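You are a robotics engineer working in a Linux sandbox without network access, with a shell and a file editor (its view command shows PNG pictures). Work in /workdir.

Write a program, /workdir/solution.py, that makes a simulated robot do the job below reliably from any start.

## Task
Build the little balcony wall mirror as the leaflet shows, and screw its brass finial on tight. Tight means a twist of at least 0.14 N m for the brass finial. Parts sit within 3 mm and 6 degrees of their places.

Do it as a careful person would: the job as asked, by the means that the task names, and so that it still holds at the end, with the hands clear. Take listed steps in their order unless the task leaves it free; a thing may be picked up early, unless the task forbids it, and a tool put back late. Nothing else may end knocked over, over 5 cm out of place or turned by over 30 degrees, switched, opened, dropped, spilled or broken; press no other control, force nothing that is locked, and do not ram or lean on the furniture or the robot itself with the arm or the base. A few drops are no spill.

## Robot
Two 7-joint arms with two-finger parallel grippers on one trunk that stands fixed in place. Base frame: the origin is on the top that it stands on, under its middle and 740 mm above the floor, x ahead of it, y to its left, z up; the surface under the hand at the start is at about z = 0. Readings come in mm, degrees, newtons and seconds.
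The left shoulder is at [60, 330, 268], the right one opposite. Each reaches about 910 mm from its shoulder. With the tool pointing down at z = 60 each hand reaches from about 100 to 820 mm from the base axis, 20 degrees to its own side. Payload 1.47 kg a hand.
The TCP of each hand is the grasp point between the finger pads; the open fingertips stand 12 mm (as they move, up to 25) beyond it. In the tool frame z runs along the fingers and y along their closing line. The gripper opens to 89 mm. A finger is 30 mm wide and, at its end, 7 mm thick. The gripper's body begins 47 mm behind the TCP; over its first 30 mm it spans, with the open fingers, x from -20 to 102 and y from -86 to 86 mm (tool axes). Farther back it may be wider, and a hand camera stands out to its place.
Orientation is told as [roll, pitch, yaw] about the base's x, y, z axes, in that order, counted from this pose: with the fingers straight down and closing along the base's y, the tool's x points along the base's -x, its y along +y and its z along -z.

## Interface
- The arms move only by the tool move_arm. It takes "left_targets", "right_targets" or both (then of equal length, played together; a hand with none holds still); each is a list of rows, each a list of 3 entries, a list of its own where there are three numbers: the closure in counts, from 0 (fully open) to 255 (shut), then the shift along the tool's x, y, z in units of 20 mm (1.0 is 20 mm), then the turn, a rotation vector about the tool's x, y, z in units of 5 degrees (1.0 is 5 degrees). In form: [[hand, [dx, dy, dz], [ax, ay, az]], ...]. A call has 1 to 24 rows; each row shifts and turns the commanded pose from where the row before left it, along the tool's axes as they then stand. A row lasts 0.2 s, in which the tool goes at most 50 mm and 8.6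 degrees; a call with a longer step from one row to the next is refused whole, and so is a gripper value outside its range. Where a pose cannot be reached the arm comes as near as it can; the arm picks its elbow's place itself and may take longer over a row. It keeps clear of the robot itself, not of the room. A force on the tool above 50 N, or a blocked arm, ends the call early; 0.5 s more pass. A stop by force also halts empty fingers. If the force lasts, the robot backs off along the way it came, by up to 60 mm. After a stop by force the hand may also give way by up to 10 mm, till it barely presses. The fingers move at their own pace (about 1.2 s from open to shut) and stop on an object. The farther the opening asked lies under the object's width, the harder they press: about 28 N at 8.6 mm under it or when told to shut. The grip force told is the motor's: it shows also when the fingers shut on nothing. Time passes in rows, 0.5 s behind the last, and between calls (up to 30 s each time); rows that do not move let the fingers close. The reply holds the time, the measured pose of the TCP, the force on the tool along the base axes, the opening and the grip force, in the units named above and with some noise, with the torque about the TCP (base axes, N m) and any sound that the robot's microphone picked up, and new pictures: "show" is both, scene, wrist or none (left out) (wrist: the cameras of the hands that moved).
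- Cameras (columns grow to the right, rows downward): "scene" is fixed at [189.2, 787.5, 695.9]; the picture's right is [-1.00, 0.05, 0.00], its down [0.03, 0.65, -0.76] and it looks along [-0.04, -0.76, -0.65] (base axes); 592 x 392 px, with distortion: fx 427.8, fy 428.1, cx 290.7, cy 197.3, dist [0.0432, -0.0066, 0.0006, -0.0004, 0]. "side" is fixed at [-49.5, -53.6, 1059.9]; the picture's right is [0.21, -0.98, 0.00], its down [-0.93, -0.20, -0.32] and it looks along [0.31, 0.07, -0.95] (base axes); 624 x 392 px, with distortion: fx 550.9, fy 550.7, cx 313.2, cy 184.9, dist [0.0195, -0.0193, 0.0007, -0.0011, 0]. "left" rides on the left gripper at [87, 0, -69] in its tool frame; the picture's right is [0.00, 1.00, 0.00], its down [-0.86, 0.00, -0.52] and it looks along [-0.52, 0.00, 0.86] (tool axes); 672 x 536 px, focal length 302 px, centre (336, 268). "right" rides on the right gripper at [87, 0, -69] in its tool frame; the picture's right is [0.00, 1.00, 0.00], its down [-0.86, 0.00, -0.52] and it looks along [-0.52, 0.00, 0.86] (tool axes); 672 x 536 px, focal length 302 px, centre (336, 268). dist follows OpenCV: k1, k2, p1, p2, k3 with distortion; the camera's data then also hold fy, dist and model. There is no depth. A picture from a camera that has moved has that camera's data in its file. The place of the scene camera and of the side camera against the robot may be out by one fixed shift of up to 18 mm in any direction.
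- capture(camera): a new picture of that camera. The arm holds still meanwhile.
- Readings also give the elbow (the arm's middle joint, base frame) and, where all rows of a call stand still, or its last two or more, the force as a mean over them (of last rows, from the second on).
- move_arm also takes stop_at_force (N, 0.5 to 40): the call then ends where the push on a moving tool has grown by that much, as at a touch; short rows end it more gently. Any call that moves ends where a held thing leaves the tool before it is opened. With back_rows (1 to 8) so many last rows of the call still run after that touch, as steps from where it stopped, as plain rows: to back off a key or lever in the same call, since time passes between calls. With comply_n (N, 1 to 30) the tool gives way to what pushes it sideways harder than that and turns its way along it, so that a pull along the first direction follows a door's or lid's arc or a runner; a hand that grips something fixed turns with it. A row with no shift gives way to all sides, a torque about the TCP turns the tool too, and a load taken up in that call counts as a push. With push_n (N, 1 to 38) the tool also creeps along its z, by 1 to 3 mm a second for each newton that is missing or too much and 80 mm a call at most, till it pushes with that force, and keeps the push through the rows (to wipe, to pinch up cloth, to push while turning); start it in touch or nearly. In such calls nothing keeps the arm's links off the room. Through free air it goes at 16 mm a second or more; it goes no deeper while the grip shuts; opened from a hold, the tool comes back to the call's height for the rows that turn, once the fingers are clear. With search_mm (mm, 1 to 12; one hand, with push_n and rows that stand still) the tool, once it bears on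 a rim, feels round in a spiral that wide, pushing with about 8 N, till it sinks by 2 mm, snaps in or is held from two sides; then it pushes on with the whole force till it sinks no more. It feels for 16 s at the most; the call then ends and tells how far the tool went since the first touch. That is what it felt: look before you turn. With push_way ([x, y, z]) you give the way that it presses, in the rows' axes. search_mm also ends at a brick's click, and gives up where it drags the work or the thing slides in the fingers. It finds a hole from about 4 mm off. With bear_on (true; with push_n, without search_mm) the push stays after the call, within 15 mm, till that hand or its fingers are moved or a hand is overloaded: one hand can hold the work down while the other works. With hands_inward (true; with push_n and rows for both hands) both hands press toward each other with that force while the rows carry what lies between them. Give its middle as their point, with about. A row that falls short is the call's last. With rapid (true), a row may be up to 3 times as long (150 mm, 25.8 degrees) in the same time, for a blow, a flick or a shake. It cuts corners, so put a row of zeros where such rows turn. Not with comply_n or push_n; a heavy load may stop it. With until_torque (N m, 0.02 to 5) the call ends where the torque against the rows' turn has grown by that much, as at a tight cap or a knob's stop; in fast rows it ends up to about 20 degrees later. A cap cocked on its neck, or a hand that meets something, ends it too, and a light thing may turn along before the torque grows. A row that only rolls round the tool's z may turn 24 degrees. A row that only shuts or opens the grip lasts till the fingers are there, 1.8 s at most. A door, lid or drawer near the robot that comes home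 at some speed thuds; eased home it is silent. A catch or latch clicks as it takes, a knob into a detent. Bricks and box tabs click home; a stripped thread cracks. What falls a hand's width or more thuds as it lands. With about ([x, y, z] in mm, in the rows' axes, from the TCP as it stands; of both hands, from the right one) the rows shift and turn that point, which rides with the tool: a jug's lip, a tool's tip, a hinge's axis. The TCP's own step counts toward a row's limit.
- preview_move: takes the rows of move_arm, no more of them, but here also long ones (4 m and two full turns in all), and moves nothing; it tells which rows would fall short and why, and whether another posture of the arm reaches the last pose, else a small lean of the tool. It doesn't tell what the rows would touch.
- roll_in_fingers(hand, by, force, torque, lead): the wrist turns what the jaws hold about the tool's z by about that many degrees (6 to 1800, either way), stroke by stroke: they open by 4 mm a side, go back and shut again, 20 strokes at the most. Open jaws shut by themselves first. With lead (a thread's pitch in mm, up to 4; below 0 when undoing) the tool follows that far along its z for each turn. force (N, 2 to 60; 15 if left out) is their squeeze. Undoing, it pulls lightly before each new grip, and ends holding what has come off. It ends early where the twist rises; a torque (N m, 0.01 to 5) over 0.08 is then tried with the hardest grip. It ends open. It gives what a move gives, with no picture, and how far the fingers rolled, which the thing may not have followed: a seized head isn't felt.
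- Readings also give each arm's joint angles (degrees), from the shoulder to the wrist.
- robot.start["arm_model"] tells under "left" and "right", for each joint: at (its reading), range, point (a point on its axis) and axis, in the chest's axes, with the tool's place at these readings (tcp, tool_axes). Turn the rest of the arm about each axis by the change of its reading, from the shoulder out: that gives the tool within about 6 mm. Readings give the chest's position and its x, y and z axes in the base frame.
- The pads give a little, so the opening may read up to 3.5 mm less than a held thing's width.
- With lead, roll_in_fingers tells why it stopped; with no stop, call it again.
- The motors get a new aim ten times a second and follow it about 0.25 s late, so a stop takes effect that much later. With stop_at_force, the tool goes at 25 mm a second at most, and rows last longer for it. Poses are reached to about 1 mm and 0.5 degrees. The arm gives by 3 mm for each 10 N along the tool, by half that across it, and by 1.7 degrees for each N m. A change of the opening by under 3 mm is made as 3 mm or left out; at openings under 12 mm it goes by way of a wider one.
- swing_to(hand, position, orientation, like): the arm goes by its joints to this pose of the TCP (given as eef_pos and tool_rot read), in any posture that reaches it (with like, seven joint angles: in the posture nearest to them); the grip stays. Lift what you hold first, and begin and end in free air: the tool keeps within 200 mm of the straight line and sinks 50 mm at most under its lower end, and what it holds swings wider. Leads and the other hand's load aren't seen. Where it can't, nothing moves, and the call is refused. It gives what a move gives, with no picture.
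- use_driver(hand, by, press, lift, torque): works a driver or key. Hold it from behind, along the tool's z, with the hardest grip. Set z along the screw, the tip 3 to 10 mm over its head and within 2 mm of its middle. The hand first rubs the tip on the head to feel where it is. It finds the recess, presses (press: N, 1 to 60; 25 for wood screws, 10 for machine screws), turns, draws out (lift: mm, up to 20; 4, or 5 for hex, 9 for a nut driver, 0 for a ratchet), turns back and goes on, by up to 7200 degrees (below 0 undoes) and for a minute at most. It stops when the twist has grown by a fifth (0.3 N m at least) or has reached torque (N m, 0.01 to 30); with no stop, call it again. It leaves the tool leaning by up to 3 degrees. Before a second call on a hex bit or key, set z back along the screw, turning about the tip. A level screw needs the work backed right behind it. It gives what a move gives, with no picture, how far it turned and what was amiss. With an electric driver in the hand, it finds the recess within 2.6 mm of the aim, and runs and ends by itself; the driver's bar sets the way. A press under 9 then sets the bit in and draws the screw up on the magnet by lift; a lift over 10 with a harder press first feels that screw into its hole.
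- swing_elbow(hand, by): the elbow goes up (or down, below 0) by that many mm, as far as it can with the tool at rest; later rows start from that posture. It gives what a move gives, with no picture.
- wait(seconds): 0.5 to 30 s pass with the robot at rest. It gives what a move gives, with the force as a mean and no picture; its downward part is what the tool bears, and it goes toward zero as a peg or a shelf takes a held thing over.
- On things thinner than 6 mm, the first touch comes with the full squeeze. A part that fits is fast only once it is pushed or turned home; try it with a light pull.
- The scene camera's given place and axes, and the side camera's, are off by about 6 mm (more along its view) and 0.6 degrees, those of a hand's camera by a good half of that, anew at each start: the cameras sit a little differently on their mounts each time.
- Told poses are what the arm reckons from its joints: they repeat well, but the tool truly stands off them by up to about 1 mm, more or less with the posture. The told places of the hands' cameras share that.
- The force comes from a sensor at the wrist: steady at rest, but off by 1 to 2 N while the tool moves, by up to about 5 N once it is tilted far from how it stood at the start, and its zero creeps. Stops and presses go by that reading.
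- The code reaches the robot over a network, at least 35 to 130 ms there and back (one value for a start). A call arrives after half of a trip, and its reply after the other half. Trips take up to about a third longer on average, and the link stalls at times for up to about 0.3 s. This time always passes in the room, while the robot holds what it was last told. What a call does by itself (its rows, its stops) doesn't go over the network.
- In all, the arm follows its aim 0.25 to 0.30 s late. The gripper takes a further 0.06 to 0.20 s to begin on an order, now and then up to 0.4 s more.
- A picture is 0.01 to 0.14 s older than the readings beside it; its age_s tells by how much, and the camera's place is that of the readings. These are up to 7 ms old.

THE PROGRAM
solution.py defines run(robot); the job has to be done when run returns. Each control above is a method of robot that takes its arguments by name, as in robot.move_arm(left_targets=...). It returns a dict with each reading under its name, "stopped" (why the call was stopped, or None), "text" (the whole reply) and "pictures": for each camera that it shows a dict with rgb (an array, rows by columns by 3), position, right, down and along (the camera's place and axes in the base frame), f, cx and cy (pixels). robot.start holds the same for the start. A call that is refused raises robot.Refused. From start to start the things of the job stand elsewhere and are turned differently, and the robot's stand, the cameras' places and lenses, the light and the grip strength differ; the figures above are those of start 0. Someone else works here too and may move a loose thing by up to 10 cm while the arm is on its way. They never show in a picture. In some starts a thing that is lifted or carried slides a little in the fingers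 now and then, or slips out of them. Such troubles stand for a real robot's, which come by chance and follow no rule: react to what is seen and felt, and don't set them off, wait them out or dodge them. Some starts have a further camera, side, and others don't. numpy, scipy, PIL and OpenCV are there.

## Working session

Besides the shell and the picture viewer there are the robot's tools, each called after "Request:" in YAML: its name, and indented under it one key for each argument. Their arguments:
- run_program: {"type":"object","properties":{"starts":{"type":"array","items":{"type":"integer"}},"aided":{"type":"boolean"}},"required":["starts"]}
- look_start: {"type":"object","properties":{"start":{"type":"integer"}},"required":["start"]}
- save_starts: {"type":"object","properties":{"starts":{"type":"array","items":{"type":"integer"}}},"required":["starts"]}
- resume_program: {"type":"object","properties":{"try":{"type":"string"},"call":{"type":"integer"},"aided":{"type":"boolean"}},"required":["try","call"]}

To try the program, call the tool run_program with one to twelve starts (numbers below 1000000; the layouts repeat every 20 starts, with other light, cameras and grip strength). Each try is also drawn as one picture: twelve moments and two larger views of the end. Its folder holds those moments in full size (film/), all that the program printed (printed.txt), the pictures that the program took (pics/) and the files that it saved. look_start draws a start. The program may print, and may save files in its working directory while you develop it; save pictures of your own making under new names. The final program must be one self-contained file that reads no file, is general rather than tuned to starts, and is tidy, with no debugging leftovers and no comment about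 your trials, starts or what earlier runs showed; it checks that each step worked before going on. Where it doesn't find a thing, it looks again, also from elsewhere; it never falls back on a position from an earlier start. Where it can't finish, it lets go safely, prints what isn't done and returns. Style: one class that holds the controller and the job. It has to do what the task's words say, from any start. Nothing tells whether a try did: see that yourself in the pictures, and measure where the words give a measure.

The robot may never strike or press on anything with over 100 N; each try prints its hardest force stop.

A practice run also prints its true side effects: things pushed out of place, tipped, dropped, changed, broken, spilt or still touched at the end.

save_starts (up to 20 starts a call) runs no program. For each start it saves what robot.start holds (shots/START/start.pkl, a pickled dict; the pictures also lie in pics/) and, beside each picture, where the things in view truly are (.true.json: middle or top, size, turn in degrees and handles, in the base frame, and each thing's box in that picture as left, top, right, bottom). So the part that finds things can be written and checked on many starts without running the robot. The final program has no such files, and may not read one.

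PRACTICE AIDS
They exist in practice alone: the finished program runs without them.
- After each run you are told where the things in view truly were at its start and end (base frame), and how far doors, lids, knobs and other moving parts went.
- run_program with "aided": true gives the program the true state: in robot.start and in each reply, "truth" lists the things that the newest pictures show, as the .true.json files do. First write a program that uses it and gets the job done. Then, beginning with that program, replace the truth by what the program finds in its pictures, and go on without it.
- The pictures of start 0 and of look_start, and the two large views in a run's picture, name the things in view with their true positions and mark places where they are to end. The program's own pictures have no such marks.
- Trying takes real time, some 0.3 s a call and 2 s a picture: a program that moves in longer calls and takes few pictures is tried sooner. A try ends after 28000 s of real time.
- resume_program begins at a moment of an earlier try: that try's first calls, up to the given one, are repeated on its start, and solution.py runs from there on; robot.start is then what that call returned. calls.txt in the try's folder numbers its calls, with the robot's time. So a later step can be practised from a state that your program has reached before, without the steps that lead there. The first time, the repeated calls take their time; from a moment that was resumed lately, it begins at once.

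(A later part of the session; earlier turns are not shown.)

```bash
cd /workdir; cat src/10_geometry.py src/20_shapes.py src/30_vision.py
```

```text
"""Builds the balcony wall mirror: short railings, long railing, pillars, canopy, dome, finial.

Lengths are in mm and angles in degrees. A pose is a 4 x 4 matrix in the base frame.
Every thing is found by fitting its shape to the pictures of the hand cameras.
"""
import contextlib
import functools
import itertools
from types import SimpleNamespace as Record

import cv2
import numpy as np
from scipy.optimize import least_squares
from scipy.spatial.transform import Rotation

inverse = np.linalg.inv
norm = np.linalg.norm
UP = np.array([0.0, 0.0, 1.0])


# ---------------------------------------------------------------- poses

def frame(place=(0, 0, 0), roll=0.0, pitch=0.0, yaw=0.0):
    pose = np.eye(4)
    pose[:3, :3] = Rotation.from_euler("xyz", [roll, pitch, yaw], degrees=True).as_matrix()
    pose[:3, 3] = place
    return pose


def pose_of(place, axes):
    pose = frame(place)
    pose[:3, :3] = Rotation.from_matrix(np.transpose(axes)).as_matrix()
    return pose


def twist(vector):
    """The pose given by a shift and a rotation vector."""
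    pose = np.eye(4)
    pose[:3, :3] = cv2.Rodrigues(np.radians(np.asarray(vector[3:6], float)))[0]
    pose[:3, 3] = vector[:3]
    return pose


def untwist(pose):
    return np.r_[pose[:3, 3], Rotation.from_matrix(pose[:3, :3]).as_rotvec(degrees=True)]


def shifted(pose, shift):
    """The pose moved along the base's axes."""
    pose = pose.copy()
    pose[:3, 3] += shift
    return pose


def between(start, goal, share):
    pose = start @ twist(untwist(inverse(start) @ goal) * [0, 0, 0, share, share, share])
    return shifted(pose, share * (goal[:3, 3] - start[:3, 3]))


def line(start, goal):
    """Poses about every 20 mm along the straight way."""
    return [between(start, goal, share) for share in np.linspace(0, 1, int(apart(start, goal)[0] / 20) + 4)]


def apart(one, other):
    """Distance and angle between two poses."""
    step = untwist(inverse(one) @ other)
    return norm(step[:3]), norm(step[3:])


def carry(pose, points):
    return np.asarray(points, float) @ pose[:3, :3].T + pose[:3, 3]


def bearing(vector):
    return np.degrees(np.arctan2(vector[1], vector[0]))


def wrapped(angle):
    return (angle + 180) % 360 - 180


def tilt_of(pose):
    return np.degrees(np.arccos(np.clip(pose[2, 2], -1, 1)))


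def heading_of(tool):
    return bearing(tool[:3, 1]) - 90


FINGERS_DOWN = np.diag([-1.0, 1.0, -1.0, 1.0])


def tool_pose(place, heading, lean=0.0):
    """The hand camera looks toward the heading; a lean above 0 raises the camera's side."""
    return frame(place, 0, lean, heading) @ FINGERS_DOWN


# ---------------------------------------------------------------- shapes

BLUE, PINK, RED, YELLOW, BRASS, WHITE = range(6)


def solid(x, y, z, rounding=0.0):
    """A box by its three spans (a lone number is a span about 0), its upright corners rounded."""
    spans = np.array([(-s, s) if np.isscalar(s) else sorted(s) for s in (x, y, z)], float)
    return Record(low=spans[:, 0], high=spans[:, 1], rounding=rounding)


def rod(radius, z, x=0.0, y=0.0):
    return solid((x - radius, x + radius), (y - radius, y + radius), z, radius)


def edge(start, end, normal, colour, hollow=False, spacing=3.0):
    """Samples of a sharp edge, as rows of point, direction, face normal, colour and kind.

    Seen from outside, the face lies to the left of the edge. Beyond a hollow edge it is darker.
    """
    start, end = np.array(start, float), np.array(end, float)
    length = norm(end - start)
    count = max(2, round(length / spacing))
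    return [np.r_[start + (end - start) * (i + 0.5) / count, (end - start) / length, normal, colour, hollow]
            for i in range(count)]


def rectangle(x, y, z, colour, inset=1.0, spacing=3.0):
    """The four edges of a level face, short of its corners."""
    (x0, x1), (y0, y1) = x, y
    sides = [((x0 + inset, y0), (x1 - inset, y0)), ((x1, y0 + inset), (x1, y1 - inset)),
             ((x1 - inset, y1), (x0 + inset, y1)), ((x0, y1 - inset), (x0, y0 + inset))]
    return [row for a, b in sides for row in edge((*a, z), (*b, z), UP, colour, spacing=spacing)]


def circle(radius, z, colour, face, x=0.0, y=0.0, count=16):
    """A round edge of a "top" or "bottom" face, of a "hole", or of the wall "above" or "below" it."""
    rows = []
    for angle in np.linspace(0, 2 * np.pi, count, endpoint=False):
        out = np.array([np.cos(angle), np.sin(angle), 0])
        normal, way = {"top": (UP, 1), "hole": (UP, -1), "bottom": (-UP, -1),
                       "above": (out, 1), "below": (out, -1)}[face]
        rows.append(np.r_[(x, y, z) + radius * out, way * np.cross(UP, out), normal, colour, face == "hole"])
    return rows


def flank(profile, colour, spacing=2.0):
    """Samples of a turned surface, as rows of radius, height, radial and axial normal and colour."""
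    rows = []
    for a, b in zip(np.array(profile, float), np.array(profile[1:], float)):
        length = norm(b - a)
        count = max(1, round(length / spacing))
        rows += [np.r_[a + (b - a) * (i + 0.5) / count, (b - a)[::-1] * (1, -1) / length, colour]
                 for i in range(count)]
    return rows


def surface(solids, spacing):
    """Points all over the solids."""
    clouds = []
    for box in solids:
        grids = [np.linspace(a, b, int((b - a) / spacing) + 2) for a, b in zip(box.low, box.high)]
        points = np.stack(np.meshgrid(*grids), -1).reshape(-1, 3)
        points = points[((points == box.low) | (points == box.high)).any(1)]
        core = np.clip(points[:, :2], box.low[:2] + box.rounding, box.high[:2] - box.rounding)
        out = points[:, :2] - core
        points[:, :2] = core + out * np.minimum(1, box.rounding / (norm(out, axis=1, keepdims=True) + 1e-9))
        clouds.append(points)
    return np.vstack(clouds)


def turned(profile):
    angles = np.linspace(0, 2 * np.pi, 16, endpoint=False)
    return np.array([(r * np.cos(a), r * np.sin(a), z) for r, z in profile for a in angles])


def shape(colour, solids, edges, flanks=(), hull=None, period=360):
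    """Solids block sight and motion, the hull spans what shows the colour, the look repeats by the period.

    Riders are other shapes, each with its pose on this one.
    """
    hull = surface(solids, 400.0) if hull is None else hull
    return Record(colour=colour, solids=solids, edges=np.array(edges), flanks=np.array(flanks).reshape(-1, 5),
                  hull=hull, middle=(hull.min(0) + hull.max(0)) / 2, points=surface(solids, 10.0), period=period,
                  riders=[])


def sill_shape():
    """The origin is on the table under the stud; the wall stands on the side of +y."""
    rows = rectangle((-85, 85), (-58, 36), 18, BLUE, inset=5, spacing=4.5)
    rows += rectangle((-72, 72), (26.2, 34), 118, BLUE, spacing=6)
    rows += edge((-12, 25, 118), (-12, -9, 118), UP, BLUE) + edge((12, -9, 118), (12, 25, 118), UP, BLUE)
    rows += edge((-11, -9.9, 118), (11, -9.9, 118), UP, BLUE)
    for s in (-1, 1):
        low, high = (22, 114)[::s]
        rows += edge((s * 72, 26.2, low), (s * 72, 26.2, high), (0, -1, 0), BLUE, spacing=6)
        rows += edge((s * 72, 34, low), (s * 72, 34, high), (s, 0, 0), BLUE, spacing=6)
        rows += edge((-s * 60, -40 + s * 3.35, 18), (s * 60, -40 + s * 3.35, 18), UP, BLUE, True)
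        rows += edge((s * 78.4, -40 + s * 2, 18), (s * 78.4, -40 - s * 2, 18), UP, BLUE, True)
        rows += circle(3.8, 18, BLUE, "hole", s * 46, -18, 12)
        for x in (-66, 66):
            front, back = (19, -35)[::s]
            rows += edge((x + s * 3.3, front, 18), (x + s * 3.3, back, 18), UP, BLUE, True)
            rows += edge((x - s * 2, -16 + s * 36.3, 18), (x + s * 2, -16 + s * 36.3, 18), UP, BLUE, True)
    body = [solid(85, (-58, 36), (0, 18), 4), solid(72, (26.2, 34), (18, 118)), solid(12, (-9.9, 26.2), (108, 118))]
    return shape(BLUE, body + [rod(3, (118, 176))], rows, flank([(3, 142), (3, 174)], BRASS), surface(body, 400.0))


def railing_shape(half, notches, depth, period):
    """The origin is under the middle; the notches are open at the top, or at the bottom."""
    ends = np.sort(np.r_[-half, half, np.add(notches, 4.7), np.add(notches, -4.7)]).reshape(-1, 2)
    tops, feet = (ends, [(-half, half)]) if depth[1] > 19 else ([(-half, half)], ends)
    rows = []
    for span in tops:
        rows += rectangle(span, (-3, 3), 38, PINK, inset=0.8, spacing=2)
    for s in (-1, 1):
        for a, b in feet:
            a, b = (b - 1, a + 1)[::s]
            rows += edge((a, s * 3, 0), (b, s * 3, 0), (0, s, 0), PINK)
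        for a, b in tops:
            a, b = (a + 1, b - 1)[::s]
            rows += edge((a, s * 3, 38), (b, s * 3, 38), (0, s, 0), PINK)
        rows += edge((s * half, -2 * s, 0), (s * half, 2 * s, 0), (s, 0, 0), PINK, spacing=0.6)
        rows += edge((s * half, -2 * s, 38), (s * half, 2 * s, 38), UP, PINK, spacing=0.8)
        for side in (-1, 1):
            low, high = (1, 37)[::s * side]
            rows += edge((s * half, side * 3, low), (s * half, side * 3, high), (s, 0, 0), PINK)
            rows += edge((s * half, side * 3, high), (s * half, side * 3, low), (0, side, 0), PINK)
            low, high = (depth[0] + 2, depth[1] - 2)[::s * side]
            for x in np.subtract(notches, s * 3.4):
                rows += edge((x, side * 3, high), (x, side * 3, low), (0, side, 0), PINK, spacing=1.5)
    posts = np.sort(np.r_[-half, half, np.add(notches, 3.4), np.add(notches, -3.4)]).reshape(-1, 2)
    solids = [solid(span, 3, depth) for span in posts] + [solid(half, 3, (19, 38 - max(depth, key=lambda z: abs(z - 19))))]
    return shape(PINK, solids, rows, period=period)


def pillar_shape():
    """The origin is at the end of the lower tenon."""
    flanks = flank([(8.5, 10), (8.5, 18)], YELLOW, 1.0) + flank([(8.5, 100), (8.5, 108)], YELLOW, 1.0)
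    flanks += flank([(6.8, 34), (6.8, 84)], YELLOW, 4.0)
    rows = circle(8.5, 9, YELLOW, "above", count=24) + circle(8.5, 109, YELLOW, "top", count=24)
    rows += circle(8.5, 109, YELLOW, "below") + circle(8.5, 9, YELLOW, "bottom")
    for z in (51, 67):
        rows += circle(7.0, z - 1.1, YELLOW, "below") + circle(7.0, z + 1.1, YELLOW, "above")
    solids = [rod(3.5, (0, 118)), rod(6.7, (9, 109)), rod(8.5, (9, 19)), rod(8.5, (99, 109))]
    return shape(YELLOW, solids, rows, flanks, turned([(8, 9), (8, 109)]), period=0)


def canopy_shape():
    """The origin is under the stud's hole; the pillars' holes lie on the side of -y."""
    rows = rectangle((-80, 80), (-50, 36), 10, RED, inset=5) + rectangle((-27, 27), (-27, 27), 22, YELLOW, spacing=2)
    rows += circle(3.35, 22, YELLOW, "hole")
    for s in (-1, 1):
        rows += [np.r_[row[:10], 0] for row in circle(4.4, 10, RED, "hole", s * 46, -18)]
    plate = solid(80, (-50, 36), (0, 10), 4)
    return shape(RED, [plate, solid(27, 27, (10, 22))], rows, hull=surface([plate], 400.0))


def dome_shape():
    """The origin is under the hole."""
    angles = np.radians(np.arange(3, 76, 3))
    profile = list(zip(25.1 * np.cos(angles), 8.8 + 19.9 * np.sin(angles)))
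    rows = circle(3.35, 27.2, WHITE, "hole") + circle(25.1, 11, WHITE, "above", count=48)
    rows += circle(25.2, 10.5, WHITE, "top", count=48)
    solids = [rod(24.5, (4, 10.5)), rod(18, (0, 22)), rod(8, (0, 26))]
    return shape(WHITE, solids, rows, flank(profile, WHITE, 0.5), turned(profile + [(18, 0)]), period=0)


def finial_shape():
    """The origin is under the hole."""
    profile = [(10.1, 0.6), (10.1, 13.2), (4.3, 17.5), (7, 21.5), (1, 32)]
    flanks = flank(profile[:2], BRASS, 0.8) + flank([(6.7, 22), (1.5, 31.1)], BRASS, 0.8)
    rows = circle(10.1, 0.1, BRASS, "above", count=32) + circle(10.1, 0.1, BRASS, "bottom", count=20)
    rows += circle(10.1, 13.6, BRASS, "top", count=32) + circle(7, 21.5, BRASS, "bottom", count=12)
    solids = [rod(10.1, (0, 13.6)), rod(4.3, (13, 26)), rod(1, (26, 32))]
    return shape(BRASS, solids, rows, flanks, turned(profile), period=0)


def tray_shape(x, y, pegs=()):
    rims = [solid(x, (s * (y - 5), s * y), (0, 13)) for s in (-1, 1)]
    rims += [solid((s * (x - 5), s * x), y, (0, 13)) for s in (-1, 1)]
    rows = rectangle((-x, x), (-y, y), 13, WHITE, inset=14, spacing=6)
    return shape(WHITE, [solid(x, y, (0, 5))] + rims + [rod(2.5, (0, 12), *peg) for peg in pegs], rows, period=180)


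def leaflet_shape():
    """The origin is in the middle of the lower edge, with z out of the printed face."""
    corners = [(-210, 190, 0), (-210, 0, 0), (210, 0, 0), (210, 190, 0)]
    rows = [row for a, b in zip(corners, corners[1:]) for row in edge(a, b, UP, WHITE, spacing=6)]
    return shape(WHITE, [solid(210, (0, 313), (-100, 0))], rows, hull=surface([solid(210, (0, 313), 1)], 400.0))


SHAPES = {
    "leaflet": leaflet_shape(),
    "railing tray": tray_shape(105, 90),
    "canopy tray": tray_shape(105, 100, [(55, -62), (-55, 62)]),
    "sill": sill_shape(),
    "canopy": canopy_shape(),
    "long railing": railing_shape(78, [-66, 66], (0, 19), 180),
    "short railing": railing_shape(36, [-24], (19, 38), 360),
    "pillar": pillar_shape(),
    "dome": dome_shape(),
    "finial": finial_shape(),
}
TRAYS = ("railing tray", "canopy tray")
RAILINGS = ("long railing", "short railing")
PAIRS = ("short railing", "pillar")

# Kinds that may be taken for each other are sorted out together; earlier families mask the later ones.
FAMILIES = [("leaflet",), ("sill",), TRAYS, ("canopy",), RAILINGS, ("pillar",), ("dome",), ("finial",)]

# The ways in which a thing can rest on a floor at z = 0.
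POSTURES = {kind: [frame()] for kind in SHAPES}
POSTURES["leaflet"] = [frame(roll=58)]
POSTURES["pillar"] = [frame((0, 0, 2)), frame((0, 0, 8.5), pitch=90)]
POSTURES["finial"] += [frame((0, 0, 10.1), pitch=90), frame((0, 0, 14.4), pitch=112)]
POSTURES["long railing"] += [frame((0, 0, 3), roll=90)]
POSTURES["short railing"] += [frame((0, 0, 3), roll=90), frame((0, 0, 3), roll=-90)]


def with_riders(model, riders):
    hull = np.vstack([model.hull] + [carry(seat, rider.hull) for seat, rider in riders])
    return Record(**{**vars(model), "riders": riders, "hull": hull})


@functools.lru_cache(maxsize=None)
def likenesses(kind):
    """The turns about its own z after which a thing looks the same."""
    return [frame(yaw=angle) for angle in range(0, 360, SHAPES[kind].period or 15)]


def fingertip(gap):
    """How far the fingertips stand beyond the TCP."""
    return np.sqrt(55.0 ** 2 - (gap / 2 - 8.9) ** 2) - 30.0


def gripper_solids(gap):
    """Fingers, links and the front of the body, then the rest of the hand, in the tool's frame."""
    tip, half = fingertip(gap), gap / 2
    solids = [solid(20.5, 49.5, (-78, -47), 10)]
    for s in (-1, 1):
        solids += [solid(15, (s * half, s * (half + 7)), (tip - 39, tip)),
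                   solid(12, (s * (half + 7), s * (half + 13.5)), (tip - 39, tip - 9)),
                   solid(14, (s * (half + 2), s * (half + 18)), (-48, tip - 39)),
                   solid(8, (s * (half + 18), s * (54 + 0.38 * gap)), (-50 - 0.42 * gap, tip - 49))]
< truncated lines 344-365 >
... (box.high + grow - points) / rays
        enter, leave = np.minimum(a, b).max(1), np.maximum(a, b).min(1)
        blocked |= (leave > np.maximum(enter, 0)) & (enter < 1)
    return blocked


# ---------------------------------------------------------------- pictures

def ramp(value, low, high):
    return np.clip((value - low) / (high - low), 0, 1)


def hues(rgb):
    """Red over green, green over blue, and brightness, as logarithms."""
    logs = np.log(np.maximum(rgb, 0) + 6)
    return logs[..., 0] - logs[..., 1], logs[..., 1] - logs[..., 2], logs[..., 1]


def colour_gains(rgb):
    """Gains that take the colour cast out of a picture which shows mostly the wooden top."""
    warm, deep, light = hues(cv2.blur(rgb, (5, 5))[:480:4, ::4].astype(float))
    wood = (light > 4.1) & (np.abs(warm - 0.3) < 0.25) & (np.abs(deep - 0.38) < 0.33)
    if wood.mean() < 0.1:
        return np.ones(3)
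    wood &= warm + deep > np.median((warm + deep)[wood])
    return np.exp([0.17 - np.median(warm[wood]), 0, np.median(deep[wood]) - 0.25])


def likeness(rgb):
    """How much each pixel is like each of the colours, from 0 to 1, along a new last axis."""
    warm, deep, light = hues(rgb)
    return np.stack([
        ramp(-warm - deep, 0.25, 0.55),
        ramp(warm, 0.27, 0.47) * ramp(-deep, -0.05, 0.1),
        ramp(warm, 0.5, 0.75) * ramp(0.3 - np.abs(deep - 0.15), -0.1, 0.05),
        ramp(deep, 0.55, 0.85) * ramp(-warm, -0.75, -0.55),
        ramp(deep, 0.4, 0.62) * ramp(-warm, -0.9, -0.7),
        ramp(-np.abs(warm + deep), -0.29, -0.17) * ramp(light, 3.8, 4.2),
    ], -1)


def project(view, points):
    local = carry(inverse(view.camera), points)
    return local[:, :2] / np.maximum(local[:, 2:], 1.0) * view.focal + view.centre


def ground(view, pixel, height):
    """The point at that height which the pixel shows."""
    ray = (pixel - view.centre) / view.focal @ view.camera[:3, :2].T + view.camera[:3, 2]
    return view.camera[:3, 3] + ray * (height - view.camera[2, 3]) / np.minimum(ray[..., 2:], -0.05)


def contour(model, eye):
    """The edge points that face the eye, their outward normals across the line of sight, colours, kinds."""
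    points, along, normals = model.edges[:, 0:3], model.edges[:, 3:6], model.edges[:, 6:9]
    sight = eye - points
    sight /= norm(sight, axis=1, keepdims=True)
    across = np.cross(along, sight)
    facing = ((normals * sight).sum(1) > 0.1) & (norm(across, axis=1) > 0.2)
    rows = [np.c_[points, across, model.edges[:, 9:]][facing]]
    radius, height, radial, axial, colour = model.flanks.T
    cosine = (radius - axial * (eye[2] - height) / radial) / max(norm(eye[:2]), 1e-6)
    for side in (-1, 1):
        angle = np.arctan2(eye[1], eye[0]) + side * np.arccos(np.clip(cosine, -1, 1))
        out = np.c_[np.cos(angle), np.sin(angle)]
        rows.append(np.c_[out * radius[:, None], height, out * radial[:, None], axial, colour,
                          0 * colour][np.abs(cosine) < 1])
    rows = np.vstack(rows)
    return rows[~hidden(eye, rows[:, :3], model.solids, -0.3)]


def in_sight(view, points, blockers, margin):
    free = np.ones(len(points), bool)
    for place, solids in blockers:
        back = inverse(place)
        free &= ~hidden(carry(back, view.camera[:3, 3]), carry(back, points), solids, margin)
    return free


def visible_contour(view, model, pose, blockers):
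    """The contour in the base frame, without what lies outside the picture or behind the blockers."""
    members, parts = [(pose, model)] + [(pose @ seat, rider) for seat, rider in model.riders], []
    for place, member in members:
        rows = contour(member, carry(inverse(place), view.camera[:3, 3]))
        rows[:, :3], rows[:, 3:6] = carry(place, rows[:, :3]), rows[:, 3:6] @ place[:3, :3].T
        others = [(other, body.solids) for other, body in members if other is not place]
        parts.append(rows[in_sight(view, rows[:, :3], others, 0.3)])
    rows = np.vstack(parts)
    pixels = project(view, rows[:, :3])
    keep = ((pixels > 3) & (pixels < np.array(view.image.shape[1::-1]) - (4, 38))).all(1)
    keep &= in_sight(view, rows[:, :3], blockers, 1.0)
    return rows[keep], keep.mean() if len(keep) else 0.0


def find_edges(view, pixels, normals, colours, hollow, reach):
    """Along each normal: the offset, in its lengths, of the likeliest edge, and how clear it is (0 to 1)."""
    width = int(np.clip(round(reach * 0.8), 5, 8))
    steps = np.arange(-2 * reach - width - 1, 2 * reach + width + 1.1) / 2
    lines = 0
    for aside in (-0.8, 0.8):
        spots = (pixels[:, None] + steps[None, :, None] * normals[:, None]
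                 + aside * (normals[:, ::-1] * (-1, 1))[:, None]).astype(np.float32)
        lines = lines + cv2.remap(view.image, spots[..., 0], spots[..., 1], cv2.INTER_CUBIC,
                                  borderMode=cv2.BORDER_REPLICATE) / 2
    every = np.arange(len(pixels))
    inner = np.arange(width + 1, len(steps) - width - 1)
    slope = np.pad(norm(lines[:, 2:] - lines[:, :-2], axis=2), ((0, 0), (1, 1)))

    def sides(values):
        return (sum(values[:, inner - k] for k in range(2, width + 1)) / (width - 1),
                sum(values[:, inner + k] for k in range(2, width + 1)) / (width - 1))

    own, beyond = sides(likeness(lines)[every, :, colours.astype(int)])
    light, light_beyond = sides(lines.mean(2) + 15)
    sharp = ramp(slope[:, inner] / (light + light_beyond), 0.01, 0.06)
    score = np.where(hollow[:, None] > 0, ramp(1 - light_beyond / light, 0.02, 0.3) * (0.3 + 0.7 * own),
                     np.maximum(own - beyond, 0.55 * own)) * sharp
    score *= (slope[:, inner] >= slope[:, inner - 1]) & (slope[:, inner] > slope[:, inner + 1])
    strength = slope[:, inner] / (slope[:, inner].max(1, keepdims=True) + 1e-6)
    best = (score * (0.1 + 0.9 * strength) * np.exp(-0.5 * (steps[inner] / (0.8 * reach)) ** 2)).argmax(1)
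    before, peak, after = (slope[every, inner[best] + k] for k in (-1, 0, 1))
    fine = np.clip(0.25 * (before - after) / np.minimum(before - 2 * peak + after, -1e-6), -0.25, 0.25)
    return steps[inner[best]] + fine, score[every, best]


def fit(view, model, guess, pivot, spread, blockers=(), reaches=(8, 5, 3, 2, 2)):
    """Draws the model onto the picture's edges.

    The pose may differ from the guess by about the spread: three shifts and three turns, in the pivot's frame.
    Blur and glare swell or shrink a whole outline a little, which is fitted along.
    The result tells the pose, the share of its contour in sight, and the share of that which matches.
    """
    change, local, firmness = np.zeros(7), inverse(pivot) @ guess, 1 / np.square((*spread, 0.3))
    to_camera = inverse(view.camera) @ pivot
    result = Record(pose=guess, seen=0.0, match=0.0, change=change)
    for reach in reaches:
        pose = pivot @ twist(change) @ local
        rows, seen = visible_contour(view, model, pose, blockers)
        if len(rows) < 12:
            return Record(pose=guess, seen=0.0, match=0.0, change=0 * change)
        pixels = project(view, rows[:, :3])
        normals = (rows[:, 3:6] @ view.camera[:3, :3])[:, :2]
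        normals /= norm(normals, axis=1, keepdims=True)
        stride = np.maximum(1, view.focal / 1.7 / carry(inverse(view.camera), rows[:, :3])[:, 2])
        offsets, scores = find_edges(view, pixels, normals * stride[:, None], rows[:, 6], rows[:, 7], reach)
        planes = np.c_[normals, -(((pixels - view.centre) * normals).sum(1) + offsets * stride) / view.focal]
        fixed = carry(local @ inverse(pose), rows[:, :3])
        for _ in range(4):
            points = carry(twist(change), fixed)
            in_camera = carry(to_camera, points)
            scale = view.focal / in_camera[:, 2] / stride
            misses = (planes * in_camera).sum(1) * scale + change[6] / stride
            pushes = planes @ to_camera[:3, :3] * scale[:, None]
            slopes = np.c_[pushes, np.radians(np.cross(points - change[:3], pushes)), 1 / stride]
            weights = ramp(scores, 0.1, 0.5) / (1 + (misses / (0.2 * reach)) ** 2) / (0.3 * reach) ** 2
            change = change - np.linalg.solve(slopes.T @ (slopes * weights[:, None]) + np.diag(firmness),
                                              slopes.T @ (weights * misses) + firmness * change)
        good = ramp(scores, 0.1, 0.3) * ramp(-np.abs(misses), -1.2, -0.6)
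        pose = pivot @ twist(change) @ local
        spin = untwist(inverse(guess) @ pose)[5] if model.period == 0 else 0
        result = Record(pose=pose @ frame(yaw=-spin), seen=seen, match=good.mean(), change=change)
    return result


def silhouette(view, obstacles):
    """Which pixels the solids cover."""
    mask = np.zeros(view.image.shape[:2], np.uint8)
    for pose, solids in obstacles:
        for box in solids:
            points = carry(pose, surface([box], max(box.high - box.low) / 4))
            points = points[carry(inverse(view.camera), points)[:, 2] > 25]
            if len(points):
                cv2.fillConvexPoly(mask, cv2.convexHull(project(view, points).round().astype(np.int32)), 1)
    return cv2.dilate(mask, np.ones((5, 5))) > 0


def evidence_of(view, kind, model, covered):
    """For each pixel, from -1 to 1, how much it speaks for the kind; 0 where that cannot be told."""
    colours = likeness(view.image)
    share = colours[..., [model.colour] + [rider.colour for _, rider in model.riders if rider.colour != WHITE]].max(2)
    if kind == "dome":
        light = hues(view.image)[2]
        share = share * ramp(light - cv2.GaussianBlur(light, (0, 0), 18), -0.2, 0.2)
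    elif model.colour == WHITE:
        share = colours.max(2)
    elif kind in ("sill", "canopy"):
        width = int(70 * view.focal / max(view.camera[2, 3], 150)) | 1
        share = cv2.morphologyEx(cv2.medianBlur(np.float32(share), 5), cv2.MORPH_CLOSE, np.ones((width, width)))
    evidence = np.where(covered, 0, 2 * share - 1).astype(np.float32)
    evidence[-36:] = 0
    return evidence


def best_cover(view, model, rests, evidence, seed, slack):
    """Lays the model's outline over the evidence near the seed; gives the best contrast (up to 1) and pose."""
    outlines = []
    for rest in rests:
        middle = carry(rest, model.middle)
        corners = project(view, carry(shifted(rest, ground(view, seed, middle[2]) - middle), model.hull))
        outlines.append(cv2.convexHull((corners - seed).astype(np.float32))[:, 0])
    span = min(max(np.abs(corners).max() for corners in outlines), 500)
    zoom = min(1.0, 36 / span)
    half, play = int(span * zoom) + 6, int(slack * span * zoom) + 2
    warp = np.c_[np.eye(2) * zoom, half + play - seed * zoom]
    patch = cv2.warpAffine(cv2.blur(evidence, (int(1 / zoom) | 1,) * 2), warp, (2 * (half + play) + 1,) * 2)
    best = (-1.0, None, None)
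    for rest, corners in zip(rests, outlines):
        stencil = np.zeros((2 * half + 1,) * 2, np.uint8)
        cv2.fillConvexPoly(stencil, ((corners * zoom + half) * 16).round().astype(np.int32), 1, cv2.LINE_8, 4)
        ring = cv2.dilate(stencil, np.ones((7, 7))) - stencil
        weights = np.float32(stencil / max(stencil.sum(), 1) - ring / max(ring.sum(), 1)) / 2
        _, score, _, place = cv2.minMaxLoc(cv2.matchTemplate(patch, weights, cv2.TM_CCORR))
        if score > best[0]:
            best = (score, rest, seed + (np.array(place) - play) / zoom)
    score, rest, pixel = best
    middle = carry(rest, model.middle)
    return score, shifted(rest, ground(view, pixel, middle[2]) - middle), pixel


def sightings(view, kind, model, postures, covered, blockers):
    """The places where the picture seems to show a thing of this kind, the likeliest first."""
    evidence = evidence_of(view, kind, model, covered)
    size = np.sort(np.ptp(model.hull, axis=0))[1:] * view.focal / max(view.camera[2, 3], 100)
    density = cv2.blur(np.maximum(evidence, 0), (int(size[0] * 0.6) | 1,) * 2)
    density *= in_workspace(ground(view, np.indices(density.shape[::-1]).T, carry(postures[0], model.middle)[2]))
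    found = []
    for _ in range(8):
        _, peak, _, seed = cv2.minMaxLoc(density)
        if peak < 0.1:
            break
        cv2.circle(density, seed, int(size[0] * 0.7), 0, -1)
        seed = np.array(seed, float)
        for posture in postures:
            turns = [0] if model.period == 0 and tilt_of(posture) < 1 else range(0, 360, 10)
            score, pose, pixel = best_cover(view, model, [frame(yaw=a) @ posture for a in turns], evidence, seed, 0.8)
            for turns in (range(-15, 16, 3), range(-3, 4)) if score > 0.2 else ():
                score, pose, pixel = best_cover(view, model, [frame(yaw=a) @ pose for a in turns], evidence, pixel, 0.2)
            if score < 0.3 or not in_workspace(pose[:3, 3]):
                continue
            taken = cv2.convexHull(project(view, carry(pose, model.hull)).astype(np.int32))
            cv2.fillConvexPoly(density, taken, 0)
            middle = frame(carry(pose, model.middle))
            for half_turn in (0, 180) if model.period == 360 and kind != "leaflet" else (0,):
                guess = middle @ frame(yaw=half_turn) @ inverse(middle) @ pose
                result = fit(view, model, guess, middle, (8, 8, 3, 1, 1, 5), blockers, (6, 4, 3, 2, 2))
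                result.score = score
                found.append(result)
    return sorted(found, key=lambda result: -result.score - result.match)


def in_workspace(points):
    return (points[..., 0] > -40) & (points[..., 0] < 660) & (np.abs(points[..., 1]) < 680)


def detail(view, kind, pose):
    """How many pixels across the thing shows."""
    size = np.ptp(SHAPES[kind].hull, axis=0).prod() ** (1 / 3)
    return size * view.focal / norm(carry(pose, SHAPES[kind].middle) - view.camera[:3, 3])


def overlap(one, other):
    """Whether two resting things claim the same ground."""
    prints = []
    for thing in (one, other):
        corners = carry(thing.pose, SHAPES[thing.kind].hull)[:, :2]
        corners = corners[:, None] + 4 * np.array([(1, 0), (0, 1), (-1, 0), (0, -1)])
        prints.append(cv2.convexHull(np.float32(corners).reshape(-1, 2)))
    return cv2.intersectConvexConvex(*prints)[0] > 0.25 * min(map(cv2.contourArea, prints))


def best_company(candidates, wanted):
    """The set of things with the most merit that do not overlap and has no more of a kind than wanted."""
    options = []
    for kind, count in wanted.items():
        own = sorted((thing for thing in candidates if thing.kind == kind), key=lambda thing: -thing.merit)[:8]
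        options.append([group for size in range(count + 1) for group in itertools.combinations(own, size)])
    companies = sorted((sum(groups, ()) for groups in itertools.product(*options)),
                       key=lambda company: -sum(thing.merit + 0.01 for thing in company))
    return next(company for company in companies
                if not any(overlap(*pair) for pair in itertools.combinations(company, 2)))
```

```bash
cd /workdir; tail -32 src/20_shapes.py; cat src/35_arms.py src/38_plan.py
```

```text
    for s in (-1, 1):
        solids += [solid(15, (s * half, s * (half + 7)), (tip - 39, tip)),
                   solid(12, (s * (half + 7), s * (half + 13.5)), (tip - 39, tip - 9)),
                   solid(14, (s * (half + 2), s * (half + 18)), (-48, tip - 39)),
                   solid(8, (s * (half + 18), s * (54 + 0.38 * gap)), (-50 - 0.42 * gap, tip - 49))]
    rest = [solid(26, 50, (-120, -78), 12), solid(38, 48, (-165, -120), 25), rod(43, (-290, -165)),
            solid((-55, -25), 16, (-123, -80)), solid((72, 111), 15, (-100, -61)), solid((30, 75), 6, (-128, -90))]
    return solids, rest


def distance(points, box):
    """From each point to the solid; below 0 inside it."""
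    out = np.maximum(box.low - points, points - box.high)
    flat = out[:, :2] + box.rounding
    side = norm(np.maximum(flat, 0), axis=1) + np.minimum(flat.max(1), 0) - box.rounding
    both = np.stack([side, out[:, 2]], 1)
    return norm(np.maximum(both, 0), axis=1) + np.minimum(both.max(1), 0)


def hidden(eye, points, solids, margin):
    """Which points the solids, grown by the margin, hide from the eye."""
    rays = eye - points
    rays[np.abs(rays) < 1e-9] = 1e-9
    blocked = np.zeros(len(points), bool)
    for box in solids:
        grow = margin - np.array([0.3, 0.3, 0]) * box.rounding * (margin < 0)
        a, b = (box.low - grow - points) / rays, (box.high + grow - points) / rays
        enter, leave = np.minimum(a, b).max(1), np.maximum(a, b).min(1)
        blocked |= (leave > np.maximum(enter, 0)) & (enter < 1)
    return blocked


# ---------------------------------------------------------------- arms

SIDES = {"left": 1, "right": -1}
OTHER = {"left": "right", "right": "left"}


def arm_chain(start, hand):
    """The arm's joints and tool at the start, in the base frame."""
    model, chest = start["arm_model"][hand], pose_of(start["chest position"], start["chest axes"])
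    tool = pose_of(model["tcp"], model["tool_axes"])
    axes = np.array(model["axis"]) @ chest[:3, :3].T
    return Record(at=np.array(model["at"]), limits=np.array(model["range"]), points=carry(chest, model["point"]),
                  axes=axes / norm(axes, axis=1, keepdims=True), tool=chest @ tool, side=SIDES[hand])


def arm_at(arm, angles):
    """The tool's pose, and each joint's point and axis."""
    turn, shift, points, axes = np.eye(3), np.zeros(3), [], []
    for point, axis, angle in zip(arm.points, arm.axes, np.radians(angles - arm.at)):
        points.append(turn @ point + shift)
        axes.append(turn @ axis)
        turn = turn @ cv2.Rodrigues(axis * angle)[0]
        shift = points[-1] - turn @ point
    pose = np.eye(4)
    pose[:3, :3], pose[:3, 3] = turn, shift
    return pose @ arm.tool, np.array(points), np.array(axes)


def joints_for(arm, pose, near=None):
    """Joint angles that reach the pose well inside their ranges, or None: elbow up, unless near others."""
    if near is not None:
        return solve_joints(arm, pose, near, 0)
    way = bearing(carry(pose, (0, 0, -200)) - arm.points[0])
    roll = 180 - arm.side * (way - bearing(pose[:3, 1]) + 90)
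    for swing in (0, -1, 1):
        seed = [-arm.side * way + 45 * swing, -17, -30 * swing, 120, 50 * swing, 75, wrapped(roll - 60 * swing)]
        angles = solve_joints(arm, pose, seed, 20)
        if angles is not None and arm_at(arm, angles)[1][3, 2] > 330:
            return angles
    return None


def descent(arm, pose, height):
    """The joint angles at the pose after coming down to it from that height, or None."""
    angles = joints_for(arm, shifted(pose, UP * height))
    for share in (0.5, 0.0):
        angles = None if angles is None else joints_for(arm, shifted(pose, UP * height * share), angles)
    return angles


def can_screw(arm, pose):
    """Whether the last joint alone can turn the tool on by well over half a turn from this pose."""
    angles, way = joints_for(arm, pose), np.sign(arm.axes[6] @ arm.tool[:3, 2])
    return angles is not None and arm.limits[6, 0] < angles[6] + 220 * way < arm.limits[6, 1]


def solve_joints(arm, pose, seed, relaxing):
    """For the first so many steps the spare freedom straightens the arm and draws it from its limits."""
    low, high = (arm.limits + (5, -5)).T
    angles = np.array(seed, float)
    for step in range(40):
        tool, points, axes = arm_at(arm, angles)
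        miss = np.r_[(pose[:3, 3] - tool[:3, 3]) / 300, cv2.Rodrigues(pose[:3, :3] @ tool[:3, :3].T)[0].ravel()]
        if step >= relaxing and norm(miss) < 1e-3:
            return angles
        slopes = np.vstack([np.cross(axes, tool[:3, 3] - points).T / 300, axes.T])
        ease = (np.clip(angles, low + 15, high - 15) - angles - angles * (0, 0, 0.1, 0, 0.1, 0, 0)) * (step < relaxing)
        free = np.ones(7)
        for _ in range(2):
            solver = (slopes * free).T @ inverse(slopes * free @ slopes.T + 1e-3 * np.eye(6))
            change = np.degrees(solver @ miss) + ease * free - solver @ slopes @ (ease * free)
            free = 1.0 * ((angles > low) | (change > 0)) * ((angles < high) | (change < 0))
            if free.all():
                break
        angles = np.clip(angles + change * 25 / max(25, np.abs(change).max()), low, high)
    return None


def limbs(arm, angles):
    """Upper arm and forearm as obstacles."""
    points = arm_at(arm, angles)[1]
    obstacles = []
    for a, b in (points[[1, 3]], points[[3, 5]]):
        slope = np.degrees(np.arccos((b - a)[2] / norm(b - a)))
        obstacles.append((frame(a, 0, slope, bearing(b - a)), [rod(65, (-50, norm(b - a) + 50))]))
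    return obstacles


@functools.lru_cache(maxsize=None)
def hand_cloud(gap):
    """Points all over the hand, each with the room that it wants: fingers may pass closer than the rest."""
    near, rest = gripper_solids(gap)
    fingers, body = surface(near[1:], 5.0), surface(near[:1] + rest, 12.0)
    return np.vstack([fingers, body]), np.r_[np.zeros(len(fingers)), np.full(len(body), 3.0)]


def clearance(points, margins, obstacles, enough=40.0):
    """The least room between the points, less their margins, and the obstacles: pairs of pose and solids."""
    least = enough
    for pose, solids in obstacles:
        local = carry(inverse(pose), points)
        low, high = local.min(0), local.max(0)
        for box in solids:
            if np.maximum(box.low - high, low - box.high).max() < least + np.max(margins):
                least = min(least, (distance(local, box) - margins).min())
    return least


# ---------------------------------------------------------------- grasps and steps

def grasp(width, contact, heading, lean, bite, aside=0.0, cost=0.0, roll=0.0):
    """The tool's pose in a part's frame. The fingertips pass the contact point by the bite."""
    tool = frame(contact, roll, lean, heading) @ FINGERS_DOWN @ frame((-aside, 0, bite - fingertip(width)))
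    return Record(tool=tool, width=width, cost=cost + abs(lean) / 15)


def railing_grasps(places, headings):
    return [grasp(6, (x, 0, 30), heading, lean, 9, cost=abs(x) / 25)
            for x in places for heading in headings for lean in (0, -10, 10, -15, 15, -20, 20, -25, 25, -35, 35)]


def round_grasps(width, height, bites, leans):
    """Leaning fingers take the part near their lower corner."""
    return [grasp(width, (0, 0, height), 0, lean, bite, -np.sign(lean) * aside, (bites[0] - bite + aside) / 5)
            for lean in leans for bite in bites for aside in ((0, 5, 10) if lean else (0,))]


GRASPS = {
    "short railing": railing_grasps((0, -10, -16, -19, -22, -25), (0, 180)),
    "long railing": railing_grasps((0, -20, 20, -32, 32, -43, 43), (0,)),
    "pillar": [grasp(17, (0, 0, 104), 0, lean, 16 if abs(lean) < 30 else 7) for lean in range(-30, 91, 10)],
    "canopy": [grasp(54, (0, 0, 16), heading, 0, 3.5, cost=cost) for heading, cost in ((90, 0), (270, 1), (0, 3), (180, 3))],
    "dome": round_grasps(50, 8, (5, 3.5), range(-30, 41, 10)) + [grasp(50, (0, 0, 8), 0, 0, -2, cost=14)],
    "finial": round_grasps(20, 7, (5,), (0,)),
}

# Grasps that serve only to bring a part to a better place: across the finial at any angle, or by its ends.
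SPARE_GRASPS = {
    **GRASPS,
    "finial": [grasp(20, (0, 0, 7), 0, lean, bite, aside, (7.5 - bite) / 3)
               for lean in range(-135, 136, 15) for aside in (0, -10, 10) for bite in (7.5, 3.5)]
    + [grasp(32, (0, 0, 16), 0, 0, 4.5, aside, 8, roll) for aside in (0, -10, 10) for roll in (-90, 90)],
}

# The most that the hand can lean near the table.
STEEPEST = 62

# Let go with less than this tilt, a part comes to stand on the table.
STANDS = {"short railing": 3, "long railing": 3, "pillar": 2, "canopy": 3, "dome": 15, "finial": 31}

# The lead of the finial's thread, and the twist in N m from which it counts as tight.
PITCH, TIGHT = 1.0, 0.14

# In the leaflet's order: the part, its seat in the sill's frame, and how far above the seat it first meets it.
STEPS = [Record(kind=kind, seat=seat, entry=entry, hand=hand) for kind, seat, entry, hand in (
    ("short railing", frame((-66, -16, 11), yaw=90), 7, "left"),
    ("short railing", frame((66, -16, 11), yaw=90), 7, "left"),
    ("long railing", frame((0, -40, 11)), 38, "left"),
    ("pillar", frame((-46, -18, 9)), 9, "left"),
    ("pillar", frame((46, -18, 9)), 9, "left"),
    ("canopy", frame((0, 0, 118)), 58, "right"),
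    ("dome", frame((0, 0, 140)), 36, "right"),
    ("finial", frame((0, 0, 167.3)), 8.3, "right"),
)]

# A railing enters corner first: its slope, and how far short of the slot's end that corner is aimed.
WEDGES = {"short railing": (3.5, 1.5), "long railing": (1.6, 0.7)}


def wedge(kind, hold):
    """The tool's move that tips a held part about the corner which is to enter first, and the way to that corner."""
    end = np.sign(inverse(hold)[0, 3]) if SHAPES[kind].period == 180 else -1
    corner = hold @ frame((end * SHAPES[kind].hull[:, 0].max(), 0, 0))
    return corner @ frame(pitch=end * WEDGES.get(kind, (0, 0))[0]) @ inverse(corner), end


# Where to try beside a rim, nearest first. The camera judges best across its view, so most hops go along it.
HOPS = sorted(((0.45 * i + 0.225 * (j % 2), 0.4 * j, 0) for i in range(-5, 6) for j in range(-3, 4)),
              key=lambda hop: np.hypot(hop[0], 1.6 * hop[1]))[1:50]

# Where the right hand looks from, as place, heading and lean; the left hand takes the mirror images.
LOOKOUTS = [((260, -220, 400), 0, 0), ((360, -200, 370), 180, 10), ((190, -230, 300), 135, 25),
            ((340, -450, 370), 180, 10), ((380, 0, 400), 180, 10), ((300, -400, 380), 90, 10),
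            ((330, -100, 380), -90, 10), ((200, 0, 420), -30, 0)]


def lookout(hand, number):
    (x, y, z), heading, lean = LOOKOUTS[number]
    return tool_pose((x, -SIDES[hand] * y, z), -SIDES[hand] * heading, lean)


def viewpoint(target, reach, heading, lean):
    """The tool's pose that shows the target from that far, just in front of the fingers."""
    tool = tool_pose((0, 0, 0), heading, lean)
    return shifted(tool, target - carry(tool, np.add((87, 0, -69), np.multiply(reach, (-0.39, 0, 0.92)))))
```

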